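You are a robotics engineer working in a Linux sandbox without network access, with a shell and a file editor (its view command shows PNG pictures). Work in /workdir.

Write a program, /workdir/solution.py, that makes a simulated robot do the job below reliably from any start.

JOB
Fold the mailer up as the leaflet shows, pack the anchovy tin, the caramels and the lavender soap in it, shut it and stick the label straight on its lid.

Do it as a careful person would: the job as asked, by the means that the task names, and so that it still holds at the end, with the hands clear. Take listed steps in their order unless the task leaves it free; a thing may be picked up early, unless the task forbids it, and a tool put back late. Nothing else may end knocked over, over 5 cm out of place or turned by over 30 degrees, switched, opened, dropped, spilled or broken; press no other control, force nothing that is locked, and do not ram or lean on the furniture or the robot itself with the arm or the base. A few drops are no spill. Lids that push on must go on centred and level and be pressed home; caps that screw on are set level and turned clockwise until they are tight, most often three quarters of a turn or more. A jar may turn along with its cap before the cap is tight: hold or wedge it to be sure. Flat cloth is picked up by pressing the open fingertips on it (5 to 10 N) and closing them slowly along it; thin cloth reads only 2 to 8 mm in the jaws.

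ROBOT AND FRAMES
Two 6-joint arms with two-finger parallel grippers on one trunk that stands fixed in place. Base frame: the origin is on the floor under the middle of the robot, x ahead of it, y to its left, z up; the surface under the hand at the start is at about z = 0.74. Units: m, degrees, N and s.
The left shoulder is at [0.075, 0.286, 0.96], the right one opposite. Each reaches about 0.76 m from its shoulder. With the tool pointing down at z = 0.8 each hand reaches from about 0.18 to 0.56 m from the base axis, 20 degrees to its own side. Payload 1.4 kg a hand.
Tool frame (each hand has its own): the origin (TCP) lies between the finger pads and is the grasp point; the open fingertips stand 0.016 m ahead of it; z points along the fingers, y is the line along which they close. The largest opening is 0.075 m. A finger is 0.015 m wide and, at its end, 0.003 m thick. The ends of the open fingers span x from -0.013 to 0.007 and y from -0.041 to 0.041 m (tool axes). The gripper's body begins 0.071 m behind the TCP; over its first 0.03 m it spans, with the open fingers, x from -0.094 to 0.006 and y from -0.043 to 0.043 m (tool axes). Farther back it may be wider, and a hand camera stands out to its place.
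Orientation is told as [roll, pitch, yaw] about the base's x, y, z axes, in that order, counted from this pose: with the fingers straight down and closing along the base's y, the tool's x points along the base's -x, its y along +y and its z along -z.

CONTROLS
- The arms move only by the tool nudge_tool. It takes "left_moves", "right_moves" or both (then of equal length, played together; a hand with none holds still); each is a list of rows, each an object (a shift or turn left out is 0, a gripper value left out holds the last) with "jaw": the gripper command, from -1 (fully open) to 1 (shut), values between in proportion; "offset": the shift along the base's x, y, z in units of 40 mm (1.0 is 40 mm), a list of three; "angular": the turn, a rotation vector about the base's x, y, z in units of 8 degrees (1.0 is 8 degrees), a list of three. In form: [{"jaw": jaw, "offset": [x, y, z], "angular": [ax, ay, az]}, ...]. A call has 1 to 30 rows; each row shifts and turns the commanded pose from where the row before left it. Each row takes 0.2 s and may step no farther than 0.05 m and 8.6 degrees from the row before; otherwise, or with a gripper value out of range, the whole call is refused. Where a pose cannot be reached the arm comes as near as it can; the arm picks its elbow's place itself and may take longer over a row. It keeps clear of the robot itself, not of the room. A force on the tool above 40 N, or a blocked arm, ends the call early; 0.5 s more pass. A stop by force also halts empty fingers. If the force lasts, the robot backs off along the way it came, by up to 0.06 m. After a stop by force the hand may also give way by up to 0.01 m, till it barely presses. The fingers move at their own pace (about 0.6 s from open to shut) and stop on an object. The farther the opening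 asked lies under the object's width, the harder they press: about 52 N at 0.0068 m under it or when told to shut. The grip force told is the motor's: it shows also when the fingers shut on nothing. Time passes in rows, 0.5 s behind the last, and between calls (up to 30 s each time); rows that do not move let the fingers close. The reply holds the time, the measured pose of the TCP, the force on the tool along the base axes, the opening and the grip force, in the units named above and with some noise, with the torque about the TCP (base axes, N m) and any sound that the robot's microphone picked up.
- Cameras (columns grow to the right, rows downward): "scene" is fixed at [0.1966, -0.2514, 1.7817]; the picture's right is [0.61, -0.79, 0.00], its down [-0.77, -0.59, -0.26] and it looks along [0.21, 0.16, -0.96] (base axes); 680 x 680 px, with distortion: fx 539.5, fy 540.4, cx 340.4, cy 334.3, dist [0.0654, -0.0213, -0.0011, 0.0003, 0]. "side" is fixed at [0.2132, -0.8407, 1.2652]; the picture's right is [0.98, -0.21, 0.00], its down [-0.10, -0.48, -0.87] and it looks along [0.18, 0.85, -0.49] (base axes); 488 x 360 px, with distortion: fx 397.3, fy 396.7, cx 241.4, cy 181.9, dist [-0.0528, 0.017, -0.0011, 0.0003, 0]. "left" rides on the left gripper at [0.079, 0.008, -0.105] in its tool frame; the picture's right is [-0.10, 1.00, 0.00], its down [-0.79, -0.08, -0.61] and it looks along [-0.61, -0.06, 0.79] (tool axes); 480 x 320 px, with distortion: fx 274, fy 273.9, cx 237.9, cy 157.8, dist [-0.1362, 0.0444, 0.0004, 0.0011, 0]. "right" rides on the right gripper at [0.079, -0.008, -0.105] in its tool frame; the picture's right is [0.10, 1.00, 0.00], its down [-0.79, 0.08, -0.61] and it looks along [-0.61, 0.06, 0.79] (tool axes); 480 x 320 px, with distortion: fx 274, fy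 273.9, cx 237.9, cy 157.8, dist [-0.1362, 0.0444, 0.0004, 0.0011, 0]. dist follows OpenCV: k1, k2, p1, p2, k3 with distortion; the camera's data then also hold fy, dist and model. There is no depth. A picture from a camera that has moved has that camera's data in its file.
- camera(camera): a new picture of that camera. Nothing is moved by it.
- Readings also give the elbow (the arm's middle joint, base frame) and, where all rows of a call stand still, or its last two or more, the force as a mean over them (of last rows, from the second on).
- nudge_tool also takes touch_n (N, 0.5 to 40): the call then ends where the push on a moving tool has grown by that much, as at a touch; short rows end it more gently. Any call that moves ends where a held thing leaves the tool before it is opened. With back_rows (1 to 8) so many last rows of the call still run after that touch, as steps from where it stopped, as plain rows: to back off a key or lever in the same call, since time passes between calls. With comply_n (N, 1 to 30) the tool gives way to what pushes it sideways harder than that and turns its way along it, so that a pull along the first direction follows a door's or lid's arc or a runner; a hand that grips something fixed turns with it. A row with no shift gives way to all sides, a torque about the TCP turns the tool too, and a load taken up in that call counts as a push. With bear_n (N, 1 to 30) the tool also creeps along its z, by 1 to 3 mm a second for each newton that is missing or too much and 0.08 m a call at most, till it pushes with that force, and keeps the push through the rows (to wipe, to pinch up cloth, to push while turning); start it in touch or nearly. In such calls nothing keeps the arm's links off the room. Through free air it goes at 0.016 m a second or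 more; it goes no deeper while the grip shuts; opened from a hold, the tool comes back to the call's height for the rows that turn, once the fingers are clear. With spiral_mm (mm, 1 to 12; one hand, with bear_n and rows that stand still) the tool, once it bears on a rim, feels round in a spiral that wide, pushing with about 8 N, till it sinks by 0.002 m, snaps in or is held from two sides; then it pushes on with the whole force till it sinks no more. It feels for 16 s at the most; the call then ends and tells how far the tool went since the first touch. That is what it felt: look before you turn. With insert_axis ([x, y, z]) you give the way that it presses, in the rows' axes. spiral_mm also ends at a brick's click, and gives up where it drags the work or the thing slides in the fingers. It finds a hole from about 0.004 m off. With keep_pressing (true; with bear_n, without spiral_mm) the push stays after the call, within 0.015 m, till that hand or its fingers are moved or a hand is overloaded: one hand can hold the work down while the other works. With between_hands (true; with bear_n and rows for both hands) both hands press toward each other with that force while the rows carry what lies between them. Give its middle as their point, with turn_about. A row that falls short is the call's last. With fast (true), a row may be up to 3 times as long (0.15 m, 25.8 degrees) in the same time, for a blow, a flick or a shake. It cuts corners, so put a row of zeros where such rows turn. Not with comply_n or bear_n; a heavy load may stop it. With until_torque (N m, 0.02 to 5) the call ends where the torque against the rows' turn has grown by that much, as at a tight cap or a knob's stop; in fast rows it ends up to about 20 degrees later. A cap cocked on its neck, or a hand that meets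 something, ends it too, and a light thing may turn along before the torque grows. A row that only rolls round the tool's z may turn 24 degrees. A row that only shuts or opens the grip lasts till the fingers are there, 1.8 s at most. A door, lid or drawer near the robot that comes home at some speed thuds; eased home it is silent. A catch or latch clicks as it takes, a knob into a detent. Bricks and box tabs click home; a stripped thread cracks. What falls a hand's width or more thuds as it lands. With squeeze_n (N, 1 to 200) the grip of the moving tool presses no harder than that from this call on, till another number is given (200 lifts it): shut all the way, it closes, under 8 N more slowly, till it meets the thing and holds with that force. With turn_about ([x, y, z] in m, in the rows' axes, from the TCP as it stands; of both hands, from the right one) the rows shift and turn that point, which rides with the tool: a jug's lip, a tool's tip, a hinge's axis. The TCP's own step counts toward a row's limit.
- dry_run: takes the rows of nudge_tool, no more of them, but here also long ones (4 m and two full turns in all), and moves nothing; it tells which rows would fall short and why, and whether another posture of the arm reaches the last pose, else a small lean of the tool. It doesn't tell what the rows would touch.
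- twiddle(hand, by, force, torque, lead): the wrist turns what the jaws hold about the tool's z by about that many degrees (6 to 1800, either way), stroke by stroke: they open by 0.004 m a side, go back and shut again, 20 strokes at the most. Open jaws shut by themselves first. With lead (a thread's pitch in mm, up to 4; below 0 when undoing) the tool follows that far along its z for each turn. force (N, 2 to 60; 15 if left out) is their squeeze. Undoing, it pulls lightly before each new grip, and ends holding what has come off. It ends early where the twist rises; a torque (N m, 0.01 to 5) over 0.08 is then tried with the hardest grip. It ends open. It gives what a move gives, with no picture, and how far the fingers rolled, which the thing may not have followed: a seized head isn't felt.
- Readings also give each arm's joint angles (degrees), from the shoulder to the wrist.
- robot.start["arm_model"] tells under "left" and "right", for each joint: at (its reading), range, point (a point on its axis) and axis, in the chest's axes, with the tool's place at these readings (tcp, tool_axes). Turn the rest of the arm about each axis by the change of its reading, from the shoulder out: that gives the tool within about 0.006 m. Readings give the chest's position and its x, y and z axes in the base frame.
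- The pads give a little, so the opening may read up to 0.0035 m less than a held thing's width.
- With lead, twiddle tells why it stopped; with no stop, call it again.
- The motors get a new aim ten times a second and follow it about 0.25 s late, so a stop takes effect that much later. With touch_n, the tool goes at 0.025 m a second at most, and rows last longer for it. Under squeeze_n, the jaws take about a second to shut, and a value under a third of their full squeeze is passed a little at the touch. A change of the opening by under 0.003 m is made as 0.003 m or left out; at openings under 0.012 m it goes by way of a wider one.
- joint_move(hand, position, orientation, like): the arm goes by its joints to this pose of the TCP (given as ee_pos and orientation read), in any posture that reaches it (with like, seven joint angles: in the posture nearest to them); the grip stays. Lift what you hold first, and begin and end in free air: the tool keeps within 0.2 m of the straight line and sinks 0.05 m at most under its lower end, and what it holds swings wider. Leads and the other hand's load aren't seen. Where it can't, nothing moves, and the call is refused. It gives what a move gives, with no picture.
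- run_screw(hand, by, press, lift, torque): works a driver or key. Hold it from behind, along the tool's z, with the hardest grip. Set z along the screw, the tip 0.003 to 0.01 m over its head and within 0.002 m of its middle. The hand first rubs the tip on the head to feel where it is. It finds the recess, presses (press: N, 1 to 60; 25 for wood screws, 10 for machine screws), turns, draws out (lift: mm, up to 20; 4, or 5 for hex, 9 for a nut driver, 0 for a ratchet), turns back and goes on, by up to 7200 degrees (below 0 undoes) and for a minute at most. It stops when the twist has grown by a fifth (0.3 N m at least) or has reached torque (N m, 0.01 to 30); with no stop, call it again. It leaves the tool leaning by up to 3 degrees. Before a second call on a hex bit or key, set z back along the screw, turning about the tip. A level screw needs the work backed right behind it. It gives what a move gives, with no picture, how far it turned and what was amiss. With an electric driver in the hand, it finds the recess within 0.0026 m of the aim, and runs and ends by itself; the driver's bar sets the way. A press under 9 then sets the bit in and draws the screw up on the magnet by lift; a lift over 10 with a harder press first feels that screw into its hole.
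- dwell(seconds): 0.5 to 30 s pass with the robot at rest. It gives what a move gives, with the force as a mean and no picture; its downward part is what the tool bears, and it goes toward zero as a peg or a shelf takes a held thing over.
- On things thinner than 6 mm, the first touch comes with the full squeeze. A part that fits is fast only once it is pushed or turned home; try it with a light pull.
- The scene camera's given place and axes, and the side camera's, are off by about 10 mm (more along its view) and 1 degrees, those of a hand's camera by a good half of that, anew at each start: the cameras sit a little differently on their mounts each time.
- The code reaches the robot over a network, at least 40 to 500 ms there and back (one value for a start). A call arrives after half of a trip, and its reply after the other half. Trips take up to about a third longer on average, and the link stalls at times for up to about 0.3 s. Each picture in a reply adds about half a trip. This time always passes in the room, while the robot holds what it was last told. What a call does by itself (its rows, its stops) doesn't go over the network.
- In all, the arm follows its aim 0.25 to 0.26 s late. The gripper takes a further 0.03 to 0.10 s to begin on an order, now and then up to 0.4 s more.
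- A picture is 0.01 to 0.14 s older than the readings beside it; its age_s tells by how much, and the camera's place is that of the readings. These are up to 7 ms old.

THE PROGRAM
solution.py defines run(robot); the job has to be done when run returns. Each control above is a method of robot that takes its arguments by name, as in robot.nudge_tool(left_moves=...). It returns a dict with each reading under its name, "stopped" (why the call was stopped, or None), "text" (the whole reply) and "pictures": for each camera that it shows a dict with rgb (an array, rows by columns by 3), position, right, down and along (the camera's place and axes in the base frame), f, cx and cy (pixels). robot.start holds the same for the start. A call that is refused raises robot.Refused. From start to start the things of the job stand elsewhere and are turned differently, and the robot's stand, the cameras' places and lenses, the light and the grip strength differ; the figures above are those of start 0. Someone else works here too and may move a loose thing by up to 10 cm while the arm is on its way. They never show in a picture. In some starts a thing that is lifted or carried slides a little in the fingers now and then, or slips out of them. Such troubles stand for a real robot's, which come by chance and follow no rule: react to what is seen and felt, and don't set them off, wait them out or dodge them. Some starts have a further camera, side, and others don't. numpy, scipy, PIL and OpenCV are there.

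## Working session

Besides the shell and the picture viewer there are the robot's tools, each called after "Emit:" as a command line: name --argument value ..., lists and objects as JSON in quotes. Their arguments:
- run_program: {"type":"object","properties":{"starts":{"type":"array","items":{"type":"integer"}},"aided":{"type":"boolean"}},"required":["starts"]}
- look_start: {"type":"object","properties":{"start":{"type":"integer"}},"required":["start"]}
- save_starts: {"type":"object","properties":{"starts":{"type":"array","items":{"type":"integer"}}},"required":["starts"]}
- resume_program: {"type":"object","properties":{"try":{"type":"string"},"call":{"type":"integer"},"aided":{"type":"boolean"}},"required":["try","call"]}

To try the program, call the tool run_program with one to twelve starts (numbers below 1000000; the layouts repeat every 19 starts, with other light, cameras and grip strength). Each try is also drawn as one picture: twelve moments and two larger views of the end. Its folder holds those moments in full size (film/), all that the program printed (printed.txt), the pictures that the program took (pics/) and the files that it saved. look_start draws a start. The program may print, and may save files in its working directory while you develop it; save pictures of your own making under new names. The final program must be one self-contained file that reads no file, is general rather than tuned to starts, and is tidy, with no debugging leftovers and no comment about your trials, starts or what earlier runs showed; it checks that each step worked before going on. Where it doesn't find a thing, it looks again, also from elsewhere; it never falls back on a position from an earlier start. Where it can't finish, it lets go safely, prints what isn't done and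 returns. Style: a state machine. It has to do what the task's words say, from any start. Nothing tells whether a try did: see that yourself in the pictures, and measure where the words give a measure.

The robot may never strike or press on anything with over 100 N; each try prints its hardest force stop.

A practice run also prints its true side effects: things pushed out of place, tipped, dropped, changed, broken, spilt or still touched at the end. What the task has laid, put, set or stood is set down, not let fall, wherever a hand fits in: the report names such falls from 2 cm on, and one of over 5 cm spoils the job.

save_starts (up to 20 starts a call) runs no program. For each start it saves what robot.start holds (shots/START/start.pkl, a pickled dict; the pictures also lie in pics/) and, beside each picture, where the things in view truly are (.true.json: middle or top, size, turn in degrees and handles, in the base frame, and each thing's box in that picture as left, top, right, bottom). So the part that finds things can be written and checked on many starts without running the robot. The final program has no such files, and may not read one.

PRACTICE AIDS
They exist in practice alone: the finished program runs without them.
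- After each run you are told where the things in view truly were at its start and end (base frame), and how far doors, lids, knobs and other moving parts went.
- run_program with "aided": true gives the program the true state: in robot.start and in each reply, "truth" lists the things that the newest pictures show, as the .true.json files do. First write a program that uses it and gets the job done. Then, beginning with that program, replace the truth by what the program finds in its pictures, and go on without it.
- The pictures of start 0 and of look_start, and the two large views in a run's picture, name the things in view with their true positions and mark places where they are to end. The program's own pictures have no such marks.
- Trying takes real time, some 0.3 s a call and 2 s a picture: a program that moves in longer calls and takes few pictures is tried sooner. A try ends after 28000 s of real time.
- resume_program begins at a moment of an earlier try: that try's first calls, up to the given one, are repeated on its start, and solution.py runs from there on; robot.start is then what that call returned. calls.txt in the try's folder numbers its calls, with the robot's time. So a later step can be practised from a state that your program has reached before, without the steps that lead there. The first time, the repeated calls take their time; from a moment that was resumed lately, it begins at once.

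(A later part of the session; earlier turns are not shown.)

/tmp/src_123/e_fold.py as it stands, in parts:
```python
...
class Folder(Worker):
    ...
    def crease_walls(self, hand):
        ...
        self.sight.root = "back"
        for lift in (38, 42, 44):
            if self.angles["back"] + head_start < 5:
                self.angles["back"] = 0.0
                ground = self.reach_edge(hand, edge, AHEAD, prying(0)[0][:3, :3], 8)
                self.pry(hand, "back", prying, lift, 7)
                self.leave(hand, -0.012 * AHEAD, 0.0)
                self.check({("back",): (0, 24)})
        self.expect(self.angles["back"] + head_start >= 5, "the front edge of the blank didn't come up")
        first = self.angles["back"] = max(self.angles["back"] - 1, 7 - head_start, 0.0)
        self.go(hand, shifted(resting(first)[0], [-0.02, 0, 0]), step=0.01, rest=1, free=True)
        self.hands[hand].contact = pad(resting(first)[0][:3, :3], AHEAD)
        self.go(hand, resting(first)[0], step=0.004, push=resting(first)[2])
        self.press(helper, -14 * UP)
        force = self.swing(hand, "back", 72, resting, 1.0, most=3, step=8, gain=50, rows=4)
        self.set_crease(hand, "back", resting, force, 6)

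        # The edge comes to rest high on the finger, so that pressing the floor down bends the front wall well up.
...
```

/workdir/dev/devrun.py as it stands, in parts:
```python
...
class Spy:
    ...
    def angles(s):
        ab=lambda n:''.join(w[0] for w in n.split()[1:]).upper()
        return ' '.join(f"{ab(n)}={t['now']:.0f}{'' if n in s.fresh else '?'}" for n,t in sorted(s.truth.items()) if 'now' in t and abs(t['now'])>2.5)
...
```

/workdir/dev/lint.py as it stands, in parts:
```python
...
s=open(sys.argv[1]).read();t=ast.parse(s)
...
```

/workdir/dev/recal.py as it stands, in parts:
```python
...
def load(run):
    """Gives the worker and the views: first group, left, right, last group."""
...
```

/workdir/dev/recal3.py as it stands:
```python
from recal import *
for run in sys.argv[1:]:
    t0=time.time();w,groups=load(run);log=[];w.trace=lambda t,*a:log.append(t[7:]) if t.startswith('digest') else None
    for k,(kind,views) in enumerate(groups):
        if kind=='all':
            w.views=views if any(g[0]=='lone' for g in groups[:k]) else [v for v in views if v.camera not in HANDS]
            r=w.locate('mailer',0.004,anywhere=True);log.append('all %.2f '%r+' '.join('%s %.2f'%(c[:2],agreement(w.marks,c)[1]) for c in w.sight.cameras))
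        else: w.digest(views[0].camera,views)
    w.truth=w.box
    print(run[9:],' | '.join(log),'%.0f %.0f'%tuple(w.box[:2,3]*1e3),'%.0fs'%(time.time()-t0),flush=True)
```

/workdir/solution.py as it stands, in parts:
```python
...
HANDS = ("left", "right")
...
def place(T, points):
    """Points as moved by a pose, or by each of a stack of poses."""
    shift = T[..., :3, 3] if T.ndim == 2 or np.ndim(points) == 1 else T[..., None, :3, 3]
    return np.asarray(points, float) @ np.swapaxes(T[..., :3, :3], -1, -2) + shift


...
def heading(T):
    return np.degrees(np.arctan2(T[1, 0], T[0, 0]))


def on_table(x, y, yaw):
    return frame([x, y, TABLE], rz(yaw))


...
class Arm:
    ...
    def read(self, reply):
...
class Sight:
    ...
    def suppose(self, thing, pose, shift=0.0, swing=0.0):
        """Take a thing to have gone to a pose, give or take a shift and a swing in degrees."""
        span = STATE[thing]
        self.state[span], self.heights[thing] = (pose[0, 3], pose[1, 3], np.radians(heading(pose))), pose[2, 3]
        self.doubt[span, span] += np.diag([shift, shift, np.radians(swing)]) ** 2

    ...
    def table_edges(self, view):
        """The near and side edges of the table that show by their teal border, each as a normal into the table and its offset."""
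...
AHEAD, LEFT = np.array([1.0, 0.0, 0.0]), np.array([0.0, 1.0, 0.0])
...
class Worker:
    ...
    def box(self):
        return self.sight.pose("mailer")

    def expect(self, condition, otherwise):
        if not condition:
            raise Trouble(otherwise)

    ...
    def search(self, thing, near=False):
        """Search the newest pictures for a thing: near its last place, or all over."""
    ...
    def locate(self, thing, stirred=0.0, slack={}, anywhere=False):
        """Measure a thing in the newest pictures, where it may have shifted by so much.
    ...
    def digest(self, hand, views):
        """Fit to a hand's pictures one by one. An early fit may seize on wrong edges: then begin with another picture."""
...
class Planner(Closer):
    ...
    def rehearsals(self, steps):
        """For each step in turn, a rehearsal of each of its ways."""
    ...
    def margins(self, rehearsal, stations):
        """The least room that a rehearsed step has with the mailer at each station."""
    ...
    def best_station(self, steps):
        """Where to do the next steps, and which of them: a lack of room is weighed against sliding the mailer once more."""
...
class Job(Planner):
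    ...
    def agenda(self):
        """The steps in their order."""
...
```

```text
truly, parts that move: mailer front wall turns from 90 (shut) to 0 (open) degrees: 0 at the start, -0.1 to 144.1 on the way, 89.2 at the end; mailer left back ear turns from 90 (shut) to 0 (open) degrees: 0 at the start, -28.7 to 142.6 on the way, 89.9 at the end; mailer left outer wall turns from 90 (shut) to 0 (open) degrees: -0 at the start, -0 to 90.4 on the way, 89.6 at the end; mailer left wall top turns from 90 (shut) to 0 (open) degrees: -0 at the start, -0 to 99.7 on the way, 93.1 at the end; mailer left front ear turns from 90 (shut) to 0 (open) degrees: -0 at the start, -21.2 to 144 on the way, 89.5 at the end; mailer left inner wall turns from 90 (shut) to 0 (open) degrees: -0 at the start, -0 to 107.3 on the way, 86.2 at the end; mailer right front ear turns from 90 (shut) to 0 (open) degrees: -0 at the start, -21.2 to 140.2 on the way, 89.5 at the end; mailer left lid wing turns from 90 (shut) to 0 (open) degrees: 0 at the start, -6.7 to 158.7 on the way, 94.4 at the end
205 s: crease the front and back walls
While working (crease the front and back walls): stopped in row 7 (left hand): the force on the tool passed its limit at 40 N (the readings are from after the stop); the commanded pose is now the measured one
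318 s: crease the front and back walls
416 s: raise the back wall
479 s: stand the back wall up
549 s: stand the front wall up
624 s: fold the right front ear in
754 s: fold the left front ear in
821 s: fold the right back ear in
977 s: fold the left back ear in
1045 s: raise the right side
1141 s: roll the right side in
1277 s: raise the left side
1359 s: roll the left side in
1439 s: pack the anchovy tin
1504 s: pack the caramels
1550 s: pack the lavender soap
1592 s: draw the goods off the walls
1592 s: fold the right wing in
1674 s: fold the right wing in
1744 s: fold the left wing in
1816 s: crease the tuck flap
1881 s: shut the lid
1947 s: stick the label on
The mailer is folded, packed, shut and labelled.

start 359: the program ran to its end; ended at 2315 s after 1501 calls; force stops 0; side effects: none; picture: runs/123_start359/film.png
truly, at the start (base frame, m): mailer middle [0.382, -0.047, 0.741], turned -53.0 degrees; anchovy tin middle [0.43, 0.351, 0.749], turned 74.0 degrees; mailer inside top [0.386, -0.044, 0.743], turned -53.0 degrees; caramels middle [0.312, 0.268, 0.749], turned -127.0 degrees; lavender soap middle [0.624, -0.251, 0.749], turned -39.0 degrees; label middle [0.489, -0.431, 0.815], turned -110.0 degrees; mailer left wall top middle [0.284, 0.086, 0.741], turned to 0.0 degrees (shut 90.0, open 0.0); mailer right front ear middle [0.383, -0.197, 0.741], turned to -0.0 degrees (shut 90.0, open 0.0); mailer left inner wall middle [0.264, 0.113, 0.741], turned to 0.0 degrees (shut 90.0, open 0.0); mailer left outer wall middle [0.305, 0.058, 0.741], turned to -0.0 degrees (shut 90.0, open 0.0); mailer left back ear middle [0.382, 0.104, 0.741], turned to 0.0 degrees (shut 90.0, open 0.0); mailer front wall middle [0.31, -0.101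, 0.741], turned to 0.0 degrees (shut 90.0, open 0.0); mailer right outer wall middle [0.46, -0.151, 0.741], turned to -0.0 degrees (shut 90.0, open 0.0); mailer left front ear middle [0.239, -0.003, 0.741], turned to -0.0 degrees (shut 90.0, open 0.0); mailer right wall top middle [0.481, -0.179, 0.741], turned to 0.0 degrees (shut 90.0, open 0.0); mailer left lid wing middle [0.461, 0.149, 0.741], turned to 0.0 degrees (shut 90.0, open 0.0)
truly, at the end (base frame, m): label middle [0.424, -0.048, 0.806], turned -165.0 degrees; mailer left wall top middle [0.395, 0.099, 0.804], turned to 93.1 degrees (shut 90.0, open 0.0); mailer right wall top middle [0.388, -0.092, 0.804], turned to 93.3 degrees (shut 90.0, open 0.0); mailer left outer wall middle [0.395, 0.102, 0.773], turned to 89.6 degrees (shut 90.0, open 0.0); mailer right outer wall middle [0.388, -0.095, 0.773], turned to 89.6 degrees (shut 90.0, open 0.0); mailer left inner wall middle [0.395, 0.095, 0.773], turned to 86.3 degrees (shut 90.0, open 0.0); mailer left lid wing middle [0.396, 0.09, 0.779], turned to 91.5 degrees (shut 90.0, open 0.0); mailer right lid wing middle [0.389, -0.083, 0.779], turned to 89.7 degrees (shut 90.0, open 0.0); mailer right inner wall middle [0.388, -0.088, 0.773], turned to 86.0 degrees (shut 90.0, open 0.0); mailer lid middle [0.392, 0.004, 0.802], turned to 91.2 degrees (shut 90.0, open 0.0); mailer front wall middle [0.332, 0.006, 0.773], turned to 89.3 degrees (shut 90.0, open 0.0); mailer tuck flap middle [0.335, 0.006, 0.772], turned to 88.4 degrees (shut 90.0, open 0.0); label feeder middle [0.523, -0.444, 0.777], turned -110.0 degrees; mailer back wall middle [0.45, 0.001, 0.773], turned to 91.1 degrees (shut 90.0, open 0.0)
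truly, parts that move: mailer left wall top turns from 90 (shut) to 0 (open) degrees: 0 at the start, 0 to 99.9 on the way, 93.1 at the end; mailer right front ear turns from 90 (shut) to 0 (open) degrees: -0 at the start, -34.1 to 139.5 on the way, 89.5 at the end; mailer left inner wall turns from 90 (shut) to 0 (open) degrees: 0 at the start, 0 to 107.9 on the way, 86.3 at the end; mailer left outer wall turns from 90 (shut) to 0 (open) degrees: -0 at the start, -0 to 90.4 on the way, 89.6 at the end; mailer left back ear turns from 90 (shut) to 0 (open) degrees: 0 at the start, -30.5 to 143.7 on the way, 89.5 at the end; mailer front wall turns from 90 (shut) to 0 (open) degrees: 0 at the start, 0 to 148.5 on the way, 89.3 at the end; mailer right outer wall turns from 90 (shut) to 0 (open) degrees: -0 at the start, -0 to 90.4 on the way, 89.6 at the end; mailer left front ear turns from 90 (shut) to 0 (open) degrees: -0 at the start, -34.1 to 141.2 on the way, 89.5 at the end
97 s: crease the front and back walls
256 s: raise the back wall
440 s: stand the back wall up
506 s: stand the front wall up
578 s: fold the right front ear in
645 s: fold the left front ear in
711 s: fold the right back ear in
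778 s: fold the left back ear in
844 s: raise the right side
924 s: roll the right side in
1058 s: raise the left side
1136 s: roll the left side in
1213 s: pack the anchovy tin
1256 s: pack the caramels
1298 s: pack the lavender soap
1339 s: draw the goods off the walls
1339 s: fold the right wing in
1416 s: fold the left wing in
1485 s: crease the tuck flap
1544 s: shut the lid
1602 s: stick the label on
While working (stick the label on): the label isn't on the lid
1714 s: stick the label on
While working (stick the label on): the label isn't on the lid
1814 s: stick the label on
While working (stick the label on): the label isn't on the lid
1913 s: stick the label on
While working (stick the label on): the label isn't on the lid
2011 s: stick the label on
While working (stick the label on): the label isn't on the lid
2112 s: stick the label on
While working (stick the label on): the label isn't on the lid
2214 s: stick the label on
While working (stick the label on): the label isn't on the lid
Not done: stick the label on

start 360: the program ran to its end; ended at 2090 s after 1335 calls; force stops 0; side effects: none; picture: runs/123_start360/film.png
truly, at the start (base frame, m): mailer middle [0.396, 0.134, 0.741], turned -100.0 degrees; anchovy tin middle [0.507, 0.402, 0.749], turned 10.0 degrees; mailer inside top [0.4, 0.133, 0.743], turned -100.0 degrees; caramels middle [0.603, 0.294, 0.749], turned 163.0 degrees; lavender soap middle [0.647, -0.118, 0.749], turned -95.0 degrees; label middle [0.402, -0.26, 0.815], turned -75.0 degrees; mailer left front ear middle [0.328, 0.268, 0.741], turned to -0.0 degrees (shut 90.0, open 0.0); mailer left outer wall middle [0.417, 0.262, 0.741], turned to -0.0 degrees (shut 90.0, open 0.0); mailer left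 wall top middle [0.423, 0.297, 0.741], turned to 0.0 degrees (shut 90.0, open 0.0); mailer left inner wall middle [0.429, 0.33, 0.741], turned to 0.0 degrees (shut 90.0, open 0.0); mailer front wall middle [0.307, 0.149, 0.741], turned to 0.0 degrees (shut 90.0, open 0.0); mailer right front ear middle [0.288, 0.029, 0.741], turned to -0.0 degrees (shut 90.0, open 0.0); mailer right inner wall middle [0.363, -0.062, 0.741], turned to 0.0 degrees (shut 90.0, open 0.0); mailer right wall top middle [0.368, -0.029, 0.741], turned to 0.0 degrees (shut 90.0, open 0.0); mailer left back ear middle [0.504, 0.239, 0.741], turned to 0.0 degrees (shut 90.0, open 0.0); mailer right outer wall middle [0.374, 0.006, 0.741], turned to -0.0 degrees (shut 90.0, open 0.0)
truly, at the end (base frame, m): label middle [0.38, -0.025, 0.804], turned -90.0 degrees; label feeder middle [0.438, -0.251, 0.777], turned -75.0 degrees; mailer left wall top middle [0.387, 0.086, 0.804], turned to 93.2 degrees (shut 90.0, open 0.0); mailer right wall top middle [0.381, -0.105, 0.804], turned to 93.7 degrees (shut 90.0, open 0.0); mailer left outer wall middle [0.388, 0.089, 0.773], turned to 89.6 degrees (shut 90.0, open 0.0); mailer right outer wall middle [0.381, -0.108, 0.773], turned to 89.6 degrees (shut 90.0, open 0.0); mailer left inner wall middle [0.387, 0.082, 0.773], turned to 86.1 degrees (shut 90.0, open 0.0); mailer left lid wing middle [0.388, 0.077, 0.779], turned to 90.8 degrees (shut 90.0, open 0.0); mailer right lid wing middle [0.382, -0.097, 0.779], turned to 89.0 degrees (shut 90.0, open 0.0); mailer right inner wall middle [0.381, -0.101, 0.773], turned to 85.6 degrees (shut 90.0, open 0.0); mailer lid middle [0.385, -0.01, 0.802], turned to 91.2 degrees (shut 90.0, open 0.0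); mailer front wall middle [0.325, -0.008, 0.773], turned to 89.3 degrees (shut 90.0, open 0.0); mailer tuck flap middle [0.328, -0.008, 0.772], turned to 88.4 degrees (shut 90.0, open 0.0); mailer back wall middle [0.443, -0.012, 0.773], turned to 91.1 degrees (shut 90.0, open 0.0)
truly, parts that move: mailer left front ear turns from 90 (shut) to 0 (open) degrees: -0 at the start, -26.1 to 141.4 on the way, 89.5 at the end; mailer left outer wall turns from 90 (shut) to 0 (open) degrees: -0 at the start, -0 to 90.4 on the way, 89.6 at the end; mailer left wall top turns from 90 (shut) to 0 (open) degrees: 0 at the start, -0.1 to 99.6 on the way, 93.2 at the end; mailer left inner wall turns from 90 (shut) to 0 (open) degrees: 0 at the start, 0 to 107.5 on the way, 86.1 at the end; mailer front wall turns from 90 (shut) to 0 (open) degrees: 0 at the start, 0 to 145.8 on the way, 89.3 at the end; mailer right front ear turns from 90 (shut) to 0 (open) degrees: -0 at the start, -26.1 to 141.9 on the way, 89.5 at the end; mailer right inner wall turns from 90 (shut) to 0 (open) degrees: 0 at the start, 0 to 109.6 on the way, 85.6 at the end; mailer right wall top turns from 90 (shut) to 0 (open) degrees: 0 at the start, -0.1 to 98.4 on the way, 93.7 at the end
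269 s: crease the front and back walls
While working (crease the front and back walls): an arm fell short of its path
322 s: crease the front and back walls
While working (crease the front and back walls): an arm fell short of its path
450 s: crease the front and back walls
546 s: raise the back wall
610 s: stand the back wall up
678 s: stand the front wall up
753 s: fold the right front ear in
822 s: fold the left front ear in
948 s: fold the right back ear in
1014 s: fold the left back ear in
1084 s: raise the right side
1171 s: roll the right side in
1308 s: raise the left side
1434 s: roll the left side in
1509 s: pack the anchovy tin
1553 s: pack the caramels
1599 s: pack the lavender soap
1668 s: draw the goods off the walls
1668 s: fold the right wing in
1748 s: fold the left wing in
1820 s: crease the tuck flap
1923 s: shut the lid
1981 s: stick the label on
The mailer is folded, packed, shut and labelled.

start 361: the program ran to its end; ended at 1830 s after 1249 calls; force stops 0; side effects: none; picture: runs/123_start361/film.png
truly, at the start (base frame, m): mailer middle [0.416, -0.055, 0.741], turned -89.0 degrees; anchovy tin middle [0.647, 0.217, 0.749], turned 6.0 degrees; mailer inside top [0.42, -0.055, 0.743], turned -89.0 degrees; caramels middle [0.363, 0.35, 0.749], turned -70.0 degrees; lavender soap middle [0.34, -0.371, 0.749], turned -23.0 degrees; label middle [0.469, -0.357, 0.815], turned -68.0 degrees; mailer right front ear middle [0.329, -0.178, 0.741], turned to -0.0 degrees (shut 90.0, open 0.0); mailer right outer wall middle [0.418, -0.185, 0.741], turned to -0.0 degrees (shut 90.0, open 0.0); mailer right wall top middle [0.419, -0.22, 0.741], turned to 0.0 degrees (shut 90.0, open 0.0); mailer right inner wall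 middle [0.42, -0.254, 0.741], turned to 0.0 degrees (shut 90.0, open 0.0); mailer front wall middle [0.326, -0.057, 0.741], turned to 0.0 degrees (shut 90.0, open 0.0); mailer right back ear middle [0.507, -0.174, 0.741], turned to 0.0 degrees (shut 90.0, open 0.0); mailer left front ear middle [0.324, 0.064, 0.741], turned to -0.0 degrees (shut 90.0, open 0.0); mailer back wall middle [0.507, -0.053, 0.741], turned to -0.0 degrees (shut 90.0, open 0.0); label feeder middle [0.503, -0.344, 0.777], turned -68.0 degrees; mailer left wall top middle [0.413, 0.11, 0.741], turned to 0.0 degrees (shut 90.0, open 0.0)
truly, at the end (base frame, m): label middle [0.384, -0.026, 0.804], turned -87.0 degrees; mailer left wall top middle [0.384, 0.085, 0.804], turned to 93.5 degrees (shut 90.0, open 0.0); mailer right wall top middle [0.382, -0.105, 0.804], turned to 92.8 degrees (shut 90.0, open 0.0); mailer left outer wall middle [0.384, 0.088, 0.773], turned to 89.6 degrees (shut 90.0, open 0.0); mailer right outer wall middle [0.382, -0.109, 0.773], turned to 89.6 degrees (shut 90.0, open 0.0); mailer left inner wall middle [0.384, 0.081, 0.773], turned to 85.8 degrees (shut 90.0, open 0.0); mailer left lid wing middle [0.385, 0.076, 0.779], turned to 92.5 degrees (shut 90.0, open 0.0); mailer right inner wall middle [0.382, -0.102, 0.773], turned to 86.5 degrees (shut 90.0, open 0.0); mailer right lid wing middle [0.383, -0.097, 0.779], turned to 90.9 degrees (shut 90.0, open 0.0); label feeder middle [0.503, -0.344, 0.777], turned -68.0 degrees; mailer lid middle [0.383, -0.01, 0.802], turned to 91.3 degrees (shut 90.0, open 0.0); mailer front wall middle [0.324, -0.01, 0.773], turned to 89.4 degrees (shut 90.0, open 0.0); mailer tuck flap middle [0.327, -0.01, 0.772], turned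 to 88.3 degrees (shut 90.0, open 0.0); mailer back wall middle [0.441, -0.011, 0.773], turned to 91.0 degrees (shut 90.0, open 0.0)
truly, parts that move: mailer right front ear turns from 90 (shut) to 0 (open) degrees: -0 at the start, -27.9 to 140.8 on the way, 89.5 at the end; mailer right outer wall turns from 90 (shut) to 0 (open) degrees: -0 at the start, -0 to 90.4 on the way, 89.6 at the end; mailer right wall top turns from 90 (shut) to 0 (open) degrees: 0 at the start, -0.1 to 97.8 on the way, 92.8 at the end; mailer right inner wall turns from 90 (shut) to 0 (open) degrees: 0 at the start, 0 to 109.8 on the way, 86.5 at the end; mailer front wall turns from 90 (shut) to 0 (open) degrees: 0 at the start, 0 to 146.9 on the way, 89.4 at the end; mailer right back ear turns from 90 (shut) to 0 (open) degrees: 0 at the start, -45.6 to 139.4 on the way, 89.5 at the end; mailer left front ear turns from 90 (shut) to 0 (open) degrees: -0 at the start, -27.9 to 144.1 on the way, 89.5 at the end; mailer back wall turns from 90 (shut) to 0 (open) degrees: -0 at the start, -0 to 99.8 on the way, 91 at the end
While arranging (crease the front and back walls): the anchovy tin has moved
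282 s: crease the front and back walls
394 s: raise the back wall
454 s: stand the back wall up
517 s: stand the back wall up
578 s: stand the front wall up
647 s: fold the right front ear in
711 s: fold the left front ear in
826 s: fold the right back ear in
889 s: fold the left back ear in
954 s: raise the right side
1026 s: roll the right side in
1156 s: raise the left side
1231 s: roll the left side in
1310 s: pack the anchovy tin
1350 s: pack the caramels
1394 s: pack the lavender soap
1431 s: draw the goods off the walls
1431 s: fold the right wing in
1501 s: fold the left wing in
1569 s: crease the tuck flap
1670 s: shut the lid
1726 s: stick the label on
The mailer is folded, packed, shut and labelled.

start 362: the program ran to its end; ended at 2717 s after 1986 calls; force stops 0; side effects: none; picture: runs/123_start362/film.png
truly, at the start (base frame, m): mailer middle [0.272, 0.178, 0.741], turned -104.0 degrees; anchovy tin middle [0.459, 0.404, 0.749], turned -3.0 degrees; mailer inside top [0.275, 0.177, 0.743], turned -104.0 degrees; caramels middle [0.498, 0.548, 0.749], turned -111.0 degrees; lavender soap middle [0.343, -0.112, 0.749], turned -152.0 degrees; label middle [0.464, -0.121, 0.815], turned -120.0 degrees; mailer right wall top middle [0.232, 0.018, 0.741], turned to 0.0 degrees (shut 90.0, open 0.0); mailer right inner wall middle [0.223, -0.015, 0.741], turned to 0.0 degrees (shut 90.0, open 0.0); mailer right outer wall middle [0.24, 0.052, 0.741], turned to -0.0 degrees (shut 90.0, open 0.0); mailer right back ear middle [0.329, 0.039, 0.741], turned to 0.0 degrees (shut 90.0, open 0.0); mailer right front ear middle [0.156, 0.082, 0.741], turned to -0.0 degrees (shut 90.0, open 0.0); mailer left outer wall middle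 [0.303, 0.304, 0.741], turned to -0.0 degrees (shut 90.0, open 0.0); mailer left wall top middle [0.311, 0.338, 0.741], turned to 0.0 degrees (shut 90.0, open 0.0); mailer right lid wing middle [0.42, 0.028, 0.741], turned to 0.0 degrees (shut 90.0, open 0.0); mailer left front ear middle [0.214, 0.317, 0.741], turned to -0.0 degrees (shut 90.0, open 0.0); mailer left inner wall middle [0.32, 0.371, 0.741], turned to 0.0 degrees (shut 90.0, open 0.0)
truly, at the end (base frame, m): mailer middle [0.35, 0.061, 0.741], turned -123.0 degrees; label middle [0.339, 0.044, 0.804], turned -123.0 degrees; mailer right wall top middle [0.298, -0.019, 0.804], turned to 92.8 degrees (shut 90.0, open 0.0); mailer left front ear middle [0.375, 0.158, 0.772], turned to 89.5 degrees (shut 90.0, open 0.0); mailer right outer wall middle [0.296, -0.022, 0.773], turned to 89.6 degrees (shut 90.0, open 0.0); mailer left wall top middle [0.402, 0.14, 0.804], turned to 93.5 degrees (shut 90.0, open 0.0); mailer right lid wing middle [0.303, -0.013, 0.779], turned to 89.0 degrees (shut 90.0, open 0.0); mailer right inner wall middle [0.3, -0.016, 0.773], turned to 86.6 degrees (shut 90.0, open 0.0); mailer left outer wall middle [0.404, 0.143, 0.773], turned to 89.6 degrees (shut 90.0, open 0.0); mailer left inner wall middle [0.4, 0.137, 0.773], turned to 85.8 degrees (shut 90.0, open 0.0); label feeder middle [0.496, -0.139, 0.777], turned -120.0 degrees; mailer front wall middle [0.301, 0.093, 0.773], turned to 89.3 degrees (shut 90.0, open 0.0); mailer tuck flap middle [0.303, 0.091, 0.772], turned to 88.4 degrees (shut 90.0, open 0.0); mailer lid middle [0.351, 0.06, 0.802], turned to 91.2 degrees (shut 90.0, open 0.0); mailer back wall middle [0.399, 0.029, 0.773], turned to 91.1 degrees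 (shut 90.0, open 0.0); leaflet middle [0.742, 0.198, 0.873], turned -80.0 degrees
truly, parts that move: mailer right wall top turns from 90 (shut) to 0 (open) degrees: 0 at the start, -0.1 to 94.1 on the way, 92.8 at the end; mailer right inner wall turns from 90 (shut) to 0 (open) degrees: 0 at the start, 0 to 109.8 on the way, 86.6 at the end; mailer right outer wall turns from 90 (shut) to 0 (open) degrees: -0 at the start, -0 to 90.4 on the way, 89.6 at the end; mailer right back ear turns from 90 (shut) to 0 (open) degrees: 0 at the start, -22.3 to 136.9 on the way, 89.5 at the end; mailer right front ear turns from 90 (shut) to 0 (open) degrees: -0 at the start, -27.4 to 142.7 on the way, 89.5 at the end; mailer left outer wall turns from 90 (shut) to 0 (open) degrees: -0 at the start, -0 to 90.4 on the way, 89.6 at the end; mailer left wall top turns from 90 (shut) to 0 (open) degrees: 0 at the start, -0.1 to 98.3 on the way, 93.5 at the end; mailer right lid wing turns from 90 (shut) to 0 (open) degrees: 0 at the start, 0 to 148.3 on the way, 89 at the end
283 s: crease the front and back walls
414 s: crease the front and back walls
618 s: raise the back wall
674 s: stand the back wall up
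739 s: stand the front wall up
808 s: stand the front wall up
873 s: fold the right front ear in
994 s: fold the left front ear in
1252 s: fold the right back ear in
1314 s: fold the left back ear in
1492 s: raise the right side
1644 s: roll the right side in
1769 s: raise the left side
1922 s: roll the left side in
1993 s: pack the anchovy tin
2027 s: pack the caramels
2069 s: pack the lavender soap
While working (pack the lavender soap): the right hand can't reach [0.373 0.145 0.791]
2120 s: pack the lavender soap
2120 s: draw the goods off the walls
While working (draw the goods off the walls): the anchovy tin has moved
2140 s: draw the goods off the walls
2222 s: fold the right wing in
2288 s: fold the left wing in
2416 s: crease the tuck flap
2473 s: shut the lid
2615 s: stick the label on
The mailer is folded, packed, shut and labelled.

start 363: the program ran to its end; ended at 1725 s after 1205 calls; force stops 0; side effects: none; picture: runs/123_start363/film.png
truly, at the start (base frame, m): mailer middle [0.342, 0.137, 0.741], turned -54.0 degrees; anchovy tin middle [0.639, 0.304, 0.749], turned -92.0 degrees; mailer inside top [0.345, 0.139, 0.743], turned -54.0 degrees; caramels middle [0.457, 0.469, 0.749], turned -97.0 degrees; lavender soap middle [0.386, -0.253, 0.749], turned -18.0 degrees; label middle [0.551, -0.223, 0.815], turned -113.0 degrees; mailer right front ear middle [0.341, -0.014, 0.741], turned to -0.0 degrees (shut 90.0, open 0.0); mailer left back ear middle [0.343, 0.287, 0.741], turned to 0.0 degrees (shut 90.0, open 0.0); mailer left outer wall middle [0.266, 0.242, 0.741], turned to -0.0 degrees (shut 90.0, open 0.0); mailer back wall middle [0.415, 0.19, 0.741], turned to -0.0 degrees (shut 90.0, open 0.0); mailer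 left wall top middle [0.245, 0.271, 0.741], turned to 0.0 degrees (shut 90.0, open 0.0); mailer front wall middle [0.269, 0.084, 0.741], turned to 0.0 degrees (shut 90.0, open 0.0); mailer left inner wall middle [0.225, 0.298, 0.741], turned to 0.0 degrees (shut 90.0, open 0.0); mailer left front ear middle [0.199, 0.183, 0.741], turned to -0.0 degrees (shut 90.0, open 0.0); mailer left lid wing middle [0.423, 0.332, 0.741], turned to 0.0 degrees (shut 90.0, open 0.0); mailer lid middle [0.487, 0.242, 0.741], turned to -0.0 degrees (shut 90.0, open 0.0)
truly, at the end (base frame, m): mailer middle [0.363, 0.021, 0.741], turned -101.0 degrees; label middle [0.365, 0.0, 0.804], turned -100.0 degrees; mailer right wall top middle [0.344, -0.072, 0.804], turned to 92.5 degrees (shut 90.0, open 0.0); mailer left wall top middle [0.382, 0.114, 0.804], turned to 93.3 degrees (shut 90.0, open 0.0); mailer right outer wall middle [0.344, -0.076, 0.773], turned to 89.6 degrees (shut 90.0, open 0.0); mailer left outer wall middle [0.383, 0.118, 0.773], turned to 89.6 degrees (shut 90.0, open 0.0); mailer right inner wall middle [0.345, -0.069, 0.773], turned to 86.9 degrees (shut 90.0, open 0.0); mailer right lid wing middle [0.347, -0.064, 0.779], turned to 91.9 degrees (shut 90.0, open 0.0); mailer left lid wing middle [0.381, 0.106, 0.779], turned to 90.5 degrees (shut 90.0, open 0.0); mailer left inner wall middle [0.381, 0.111, 0.773], turned to 86.0 degrees (shut 90.0, open 0.0); mailer front wall middle [0.305, 0.033, 0.773], turned to 89.3 degrees (shut 90.0, open 0.0); mailer tuck flap middle [0.308, 0.032, 0.772], turned to 88.4 degrees (shut 90.0, open 0.0); mailer lid middle [0.364, 0.021, 0.802], turned to 91.2 degrees (shut 90.0, open 0.0); mailer back wall middle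 [0.42, 0.009, 0.773], turned to 91.1 degrees (shut 90.0, open 0.0); label feeder middle [0.585, -0.237, 0.777], turned -113.0 degrees
truly, parts that move: mailer right front ear turns from 90 (shut) to 0 (open) degrees: -0 at the start, -29.1 to 141.7 on the way, 89.5 at the end; mailer left back ear turns from 90 (shut) to 0 (open) degrees: 0 at the start, -27.9 to 137.5 on the way, 89.7 at the end; mailer left outer wall turns from 90 (shut) to 0 (open) degrees: -0 at the start, -0 to 90.4 on the way, 89.6 at the end; mailer back wall turns from 90 (shut) to 0 (open) degrees: -0 at the start, -0 to 100.8 on the way, 91.1 at the end; mailer left wall top turns from 90 (shut) to 0 (open) degrees: 0 at the start, 0 to 99.9 on the way, 93.3 at the end; mailer front wall turns from 90 (shut) to 0 (open) degrees: 0 at the start, 0 to 147.3 on the way, 89.3 at the end; mailer left inner wall turns from 90 (shut) to 0 (open) degrees: 0 at the start, 0 to 107.6 on the way, 86 at the end; mailer left front ear turns from 90 (shut) to 0 (open) degrees: -0 at the start, -29.1 to 141.3 on the way, 89.5 at the end
230 s: crease the front and back walls
344 s: raise the back wall
398 s: stand the back wall up
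461 s: stand the front wall up
529 s: fold the right front ear in
592 s: fold the left front ear in
739 s: fold the right back ear in
852 s: fold the left back ear in
914 s: raise the right side
987 s: roll the right side in
1115 s: raise the left side
1187 s: roll the left side in
1260 s: pack the anchovy tin
1301 s: pack the caramels
1342 s: pack the lavender soap
1377 s: draw the goods off the walls
1377 s: fold the right wing in
1446 s: fold the left wing in
1512 s: crease the tuck flap
1572 s: shut the lid
1622 s: stick the label on
The mailer is folded, packed, shut and labelled.
```

```bash
cd /workdir/runs; for d in 123_start*; do echo -n "$d $(stat -c %y $d/solution.py | cut -c12-16)-$(stat -c %y $d/printed.txt | cut -c12-16); "; done; (cd ../dev; OMP_NUM_THREADS=1 timeout 40 python recal3.py 123_start357 > /tmp/r357.txt 2>&1 &) ; python - <<'E'
import cv2,numpy as np,glob,json
def times(run):
    fs=sorted([f for f in glob.glob(run+'/pics/*.png') if '/000_' not in f],key=lambda f:int(f.split('/')[-1].split('_')[0]))
    cams=[float(l.split()[1]) for l in open(run+'/calls.txt') if l.split()[3]=='camera']
    return list(zip(fs[::-1],cams[::-1]))[::-1]
def tile(f,t):
    im=cv2.imread(f)
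    if 'scene' in f: im=im[170:560,70:655]
    o=cv2.resize(im,(390,260));cv2.putText(o,f.split('/')[-1][:-4]+' %d'%t,(5,20),0,0.6,(0,0,255),2);return o
def sheet(items,name):
    ims=[tile(*i) for i in items]
    while len(ims)%5: ims.append(0*ims[0])
    cv2.imwrite(name,np.vstack([np.hstack(ims[i:i+5]) for i in range(0,len(ims),5)]))
sheet([(f,t) for f,t in times('123_start357') if 373<t<440][:20],'/tmp/a.png')
sheet([(f,t) for f,t in times('123_start359') if 1602<t<1712 and 'left' not in f][:20],'/tmp/b.png')
E
sleep 6; cat /tmp/r357.txt
```

```text
123_start354 11:39-12:42; 123_start355 11:39-12:41; 123_start356 11:39-12:43; 123_start357 11:39-12:13; 123_start358 11:39-12:43; 123_start359 11:39-12:50; 123_start360 11:39-12:43; 123_start361 11:39-12:38; 123_start362 11:39-13:05; 123_start363 11:39-12:36; 357 all 0.83 sc 1.00 si 0.86 le 0.00 ri 0.00 | left 0.97 | right 0.92 | all 1.00 sc 1.00 si 1.00 le 1.00 ri 1.00 457 7 4s
```

View /tmp/a.png

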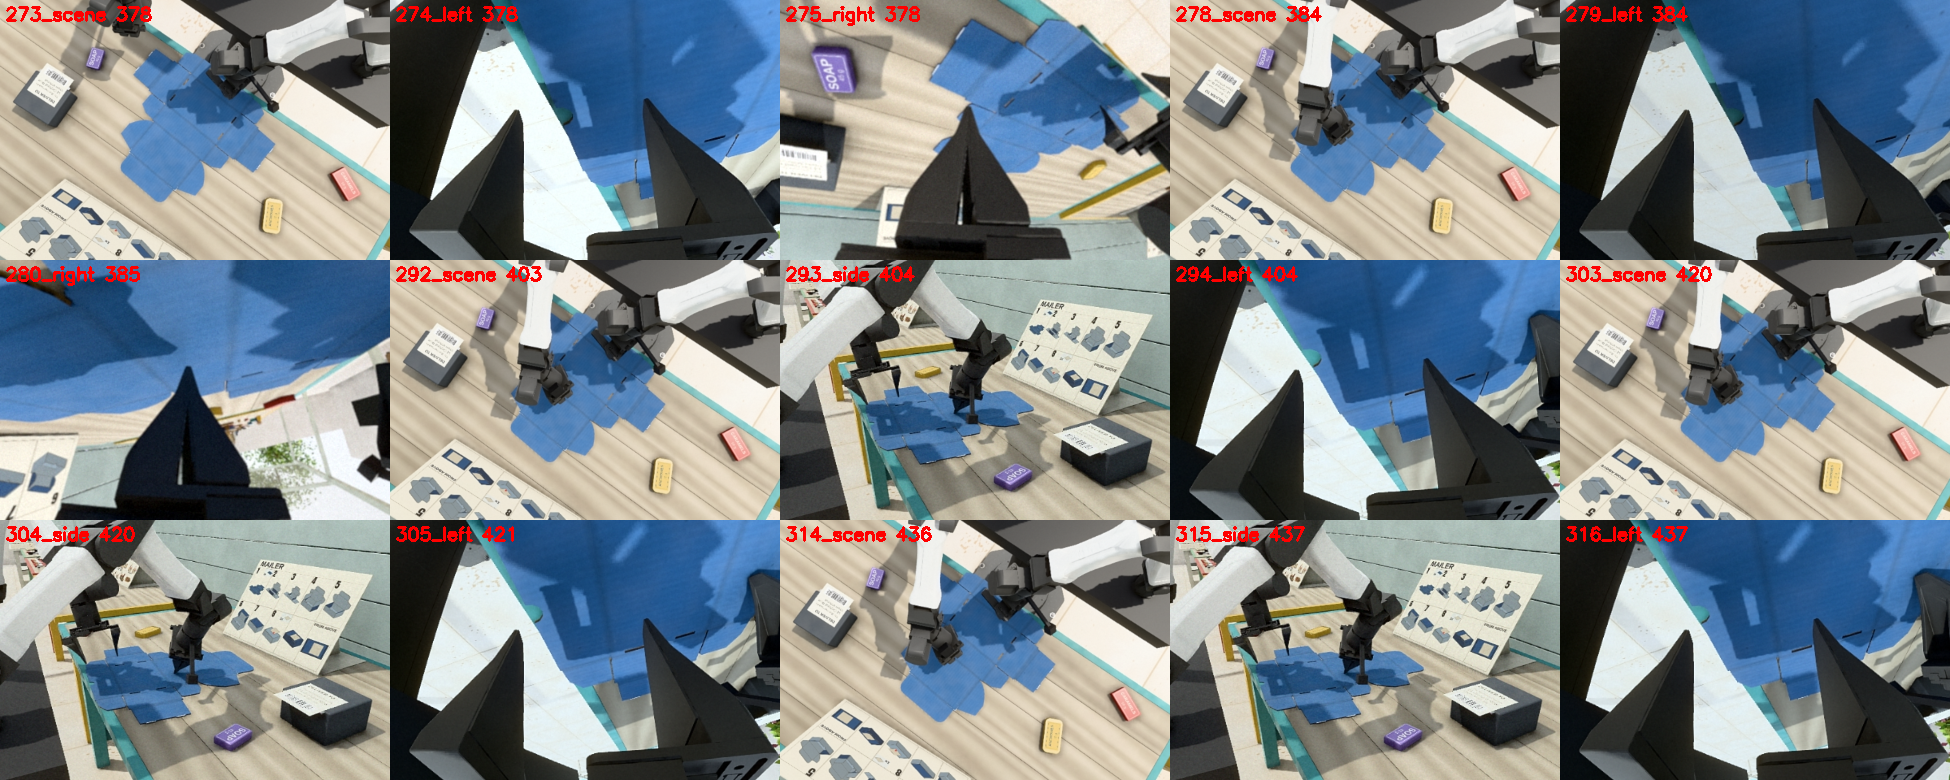

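View /tmp/b.png

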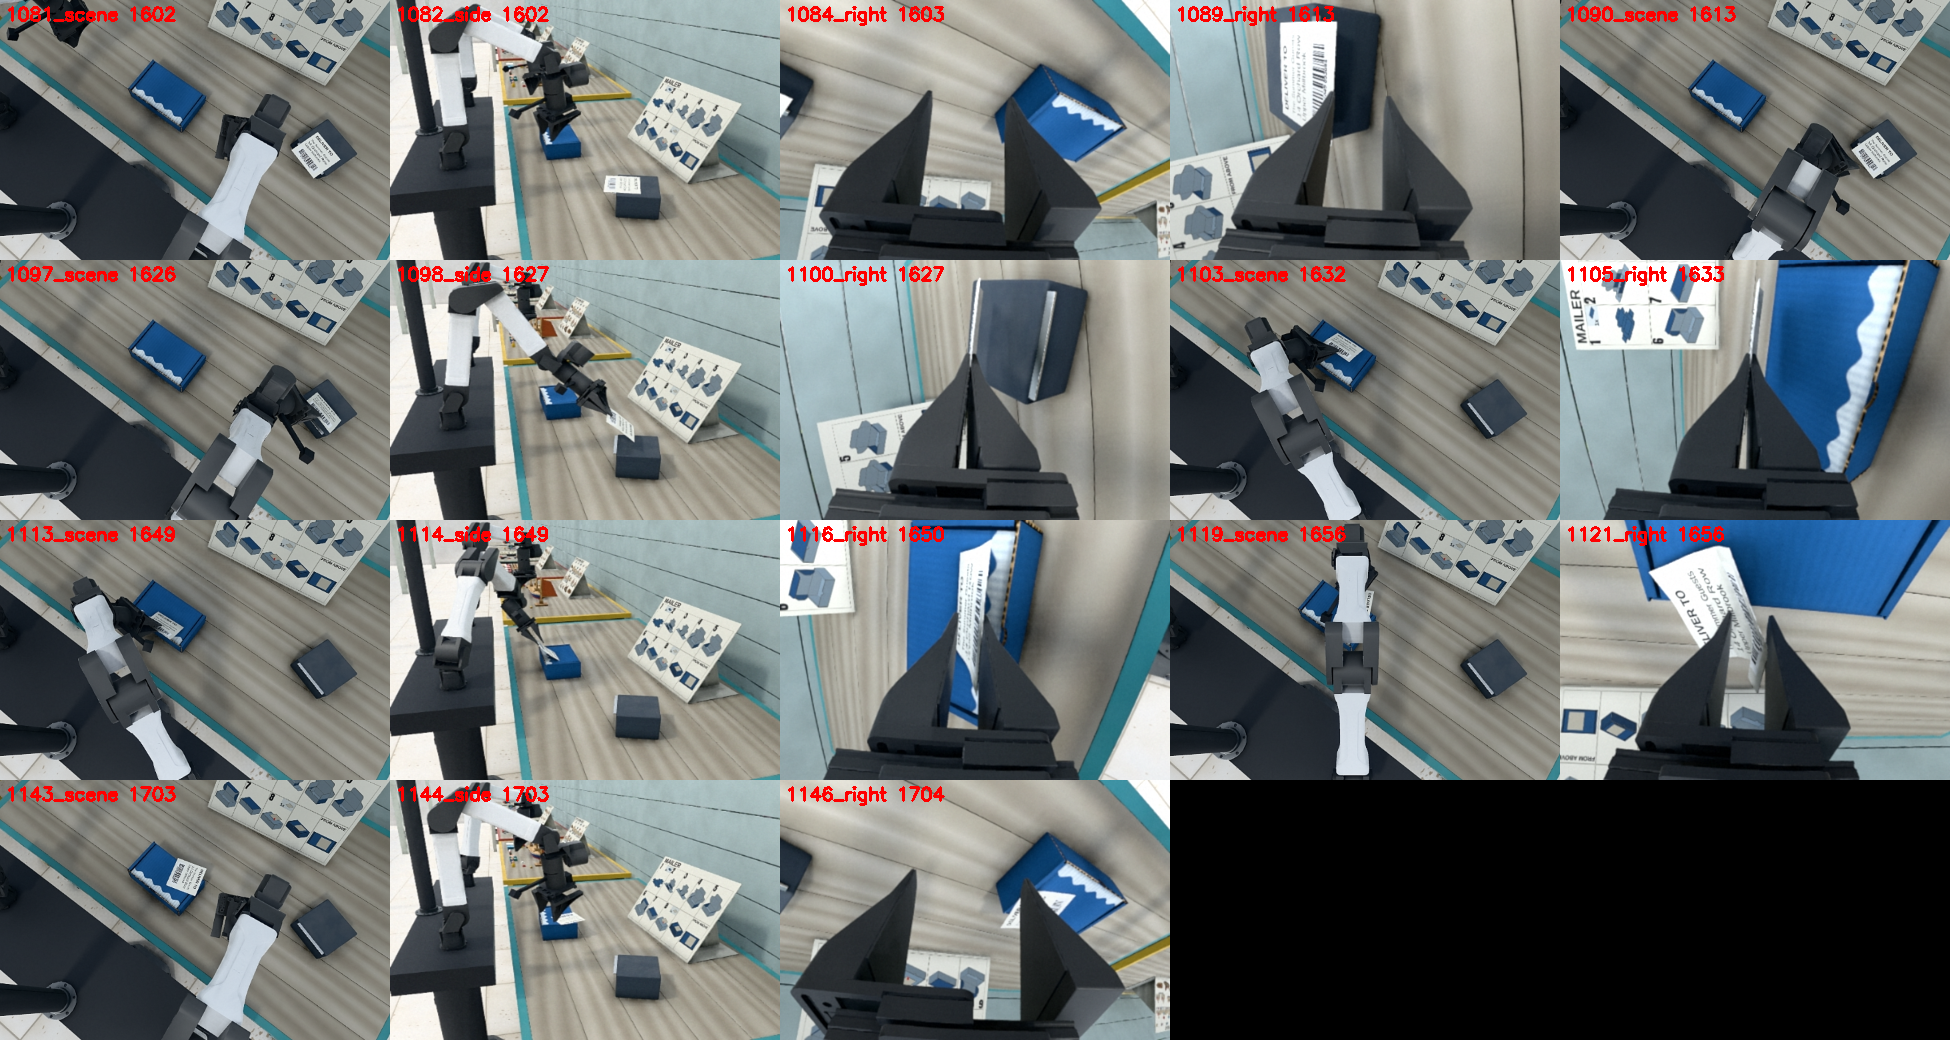

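```bash
cd /workdir/src; python - <<'E'
p='e_fold.py';s=open(p).read()
a='''        self.expect(self.angles["back"] + head_start >= 5, "the front edge of the blank didn't come up")
'''
b='''        if self.angles["back"] + head_start < 5 and place(self.box, edge)[0] < 0.3:  # the table may end here: try farther in
            self.edges = [*self.edges, (AHEAD, place(self.box, edge)[0] + 0.012)]
'''
assert s.count(a)==1;open(p,'w').write(s.replace(a,b+a))
E
cd ../dev; python build.py; python lint.py ../solution.py; python smoke.py | cut -c1-80; diff ../solution.py /tmp/sol_123.py; cp ../solution.py /tmp/sol_124.py; cat > e357.py <<'E'
from recal import *
w,g=load('123_start357')
for k,(kind,views) in enumerate(g):
    if kind=='all':
        w.views=views if k else [v for v in views if v.camera not in HANDS];w.edges=max(w.edges,w.sight.table_edges(views[0]),key=len);w.locate('mailer',0.004,anywhere=True)
    else: w.digest(views[0].camera,views)
print([(np.round(n*100),round(o,3)) for n,o in w.edges])
for t in ('feeder',): w.locate(t,0.004,anywhere=True)
w.sight.suppose('leaflet',w.search('leaflet'));w.sight.suppose('mailer',on_table(0.378,0.005,-5))
steps=[s for s in w.agenda() if not s.done];ways=next(w.rehearsals(steps));print([w.margins(x,w.box[None])[0]*1e3 for x in ways])
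w.edges=[*w.edges,(AHEAD,place(w.box,[-0.1208,0.036,0])[0]+0.012)];print([w.margins(x,w.box[None])[0]*1e3 for x in ways])
st,_=w.best_station(steps[:2]);print(st[:2,3]*1e3,heading(st),[w.margins(x,st[None])[0]*1e3 for x in ways])
E
timeout 35 python e357.py
```

```text
2784 lines, longest 158
unused function run
unused local follow rest
unused local approach height
unused local stick_label tilt
undefined set()
crease the front and back walls [-2, -2]; raise the back wall [51, 33]; stand th
1622,1623d1621
<         if self.angles["back"] + head_start < 5 and place(self.box, edge)[0] < 0.3:  # the table may end here: try farther in
<             self.edges = [*self.edges, (AHEAD, place(self.box, edge)[0] + 0.012)]
[(array([100.,   1.,   0.]), np.float64(0.249)), (array([ -2., 100.,   0.]), np.float64(-0.747)), (array([   0., -100.,    0.]), np.float64(-0.603))]
[np.float64(7.37176215532794), np.float64(14.272656336784086)]
[np.float64(-16.244771062565366), np.float64(-9.969557584733954)]
[410.   0.] 4.0 [np.float64(21.227696171890347), np.float64(13.942040967495787)]
```

```bash
cmp /workdir/solution.py /tmp/sol_124.py && echo same; diff /tmp/sol_123.py /workdir/solution.py
```

```text
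same
1621a1622,1623
>         if self.angles["back"] + head_start < 5 and place(self.box, edge)[0] < 0.3:  # the table may end here: try farther in
>             self.edges = [*self.edges, (AHEAD, place(self.box, edge)[0] + 0.012)]
```

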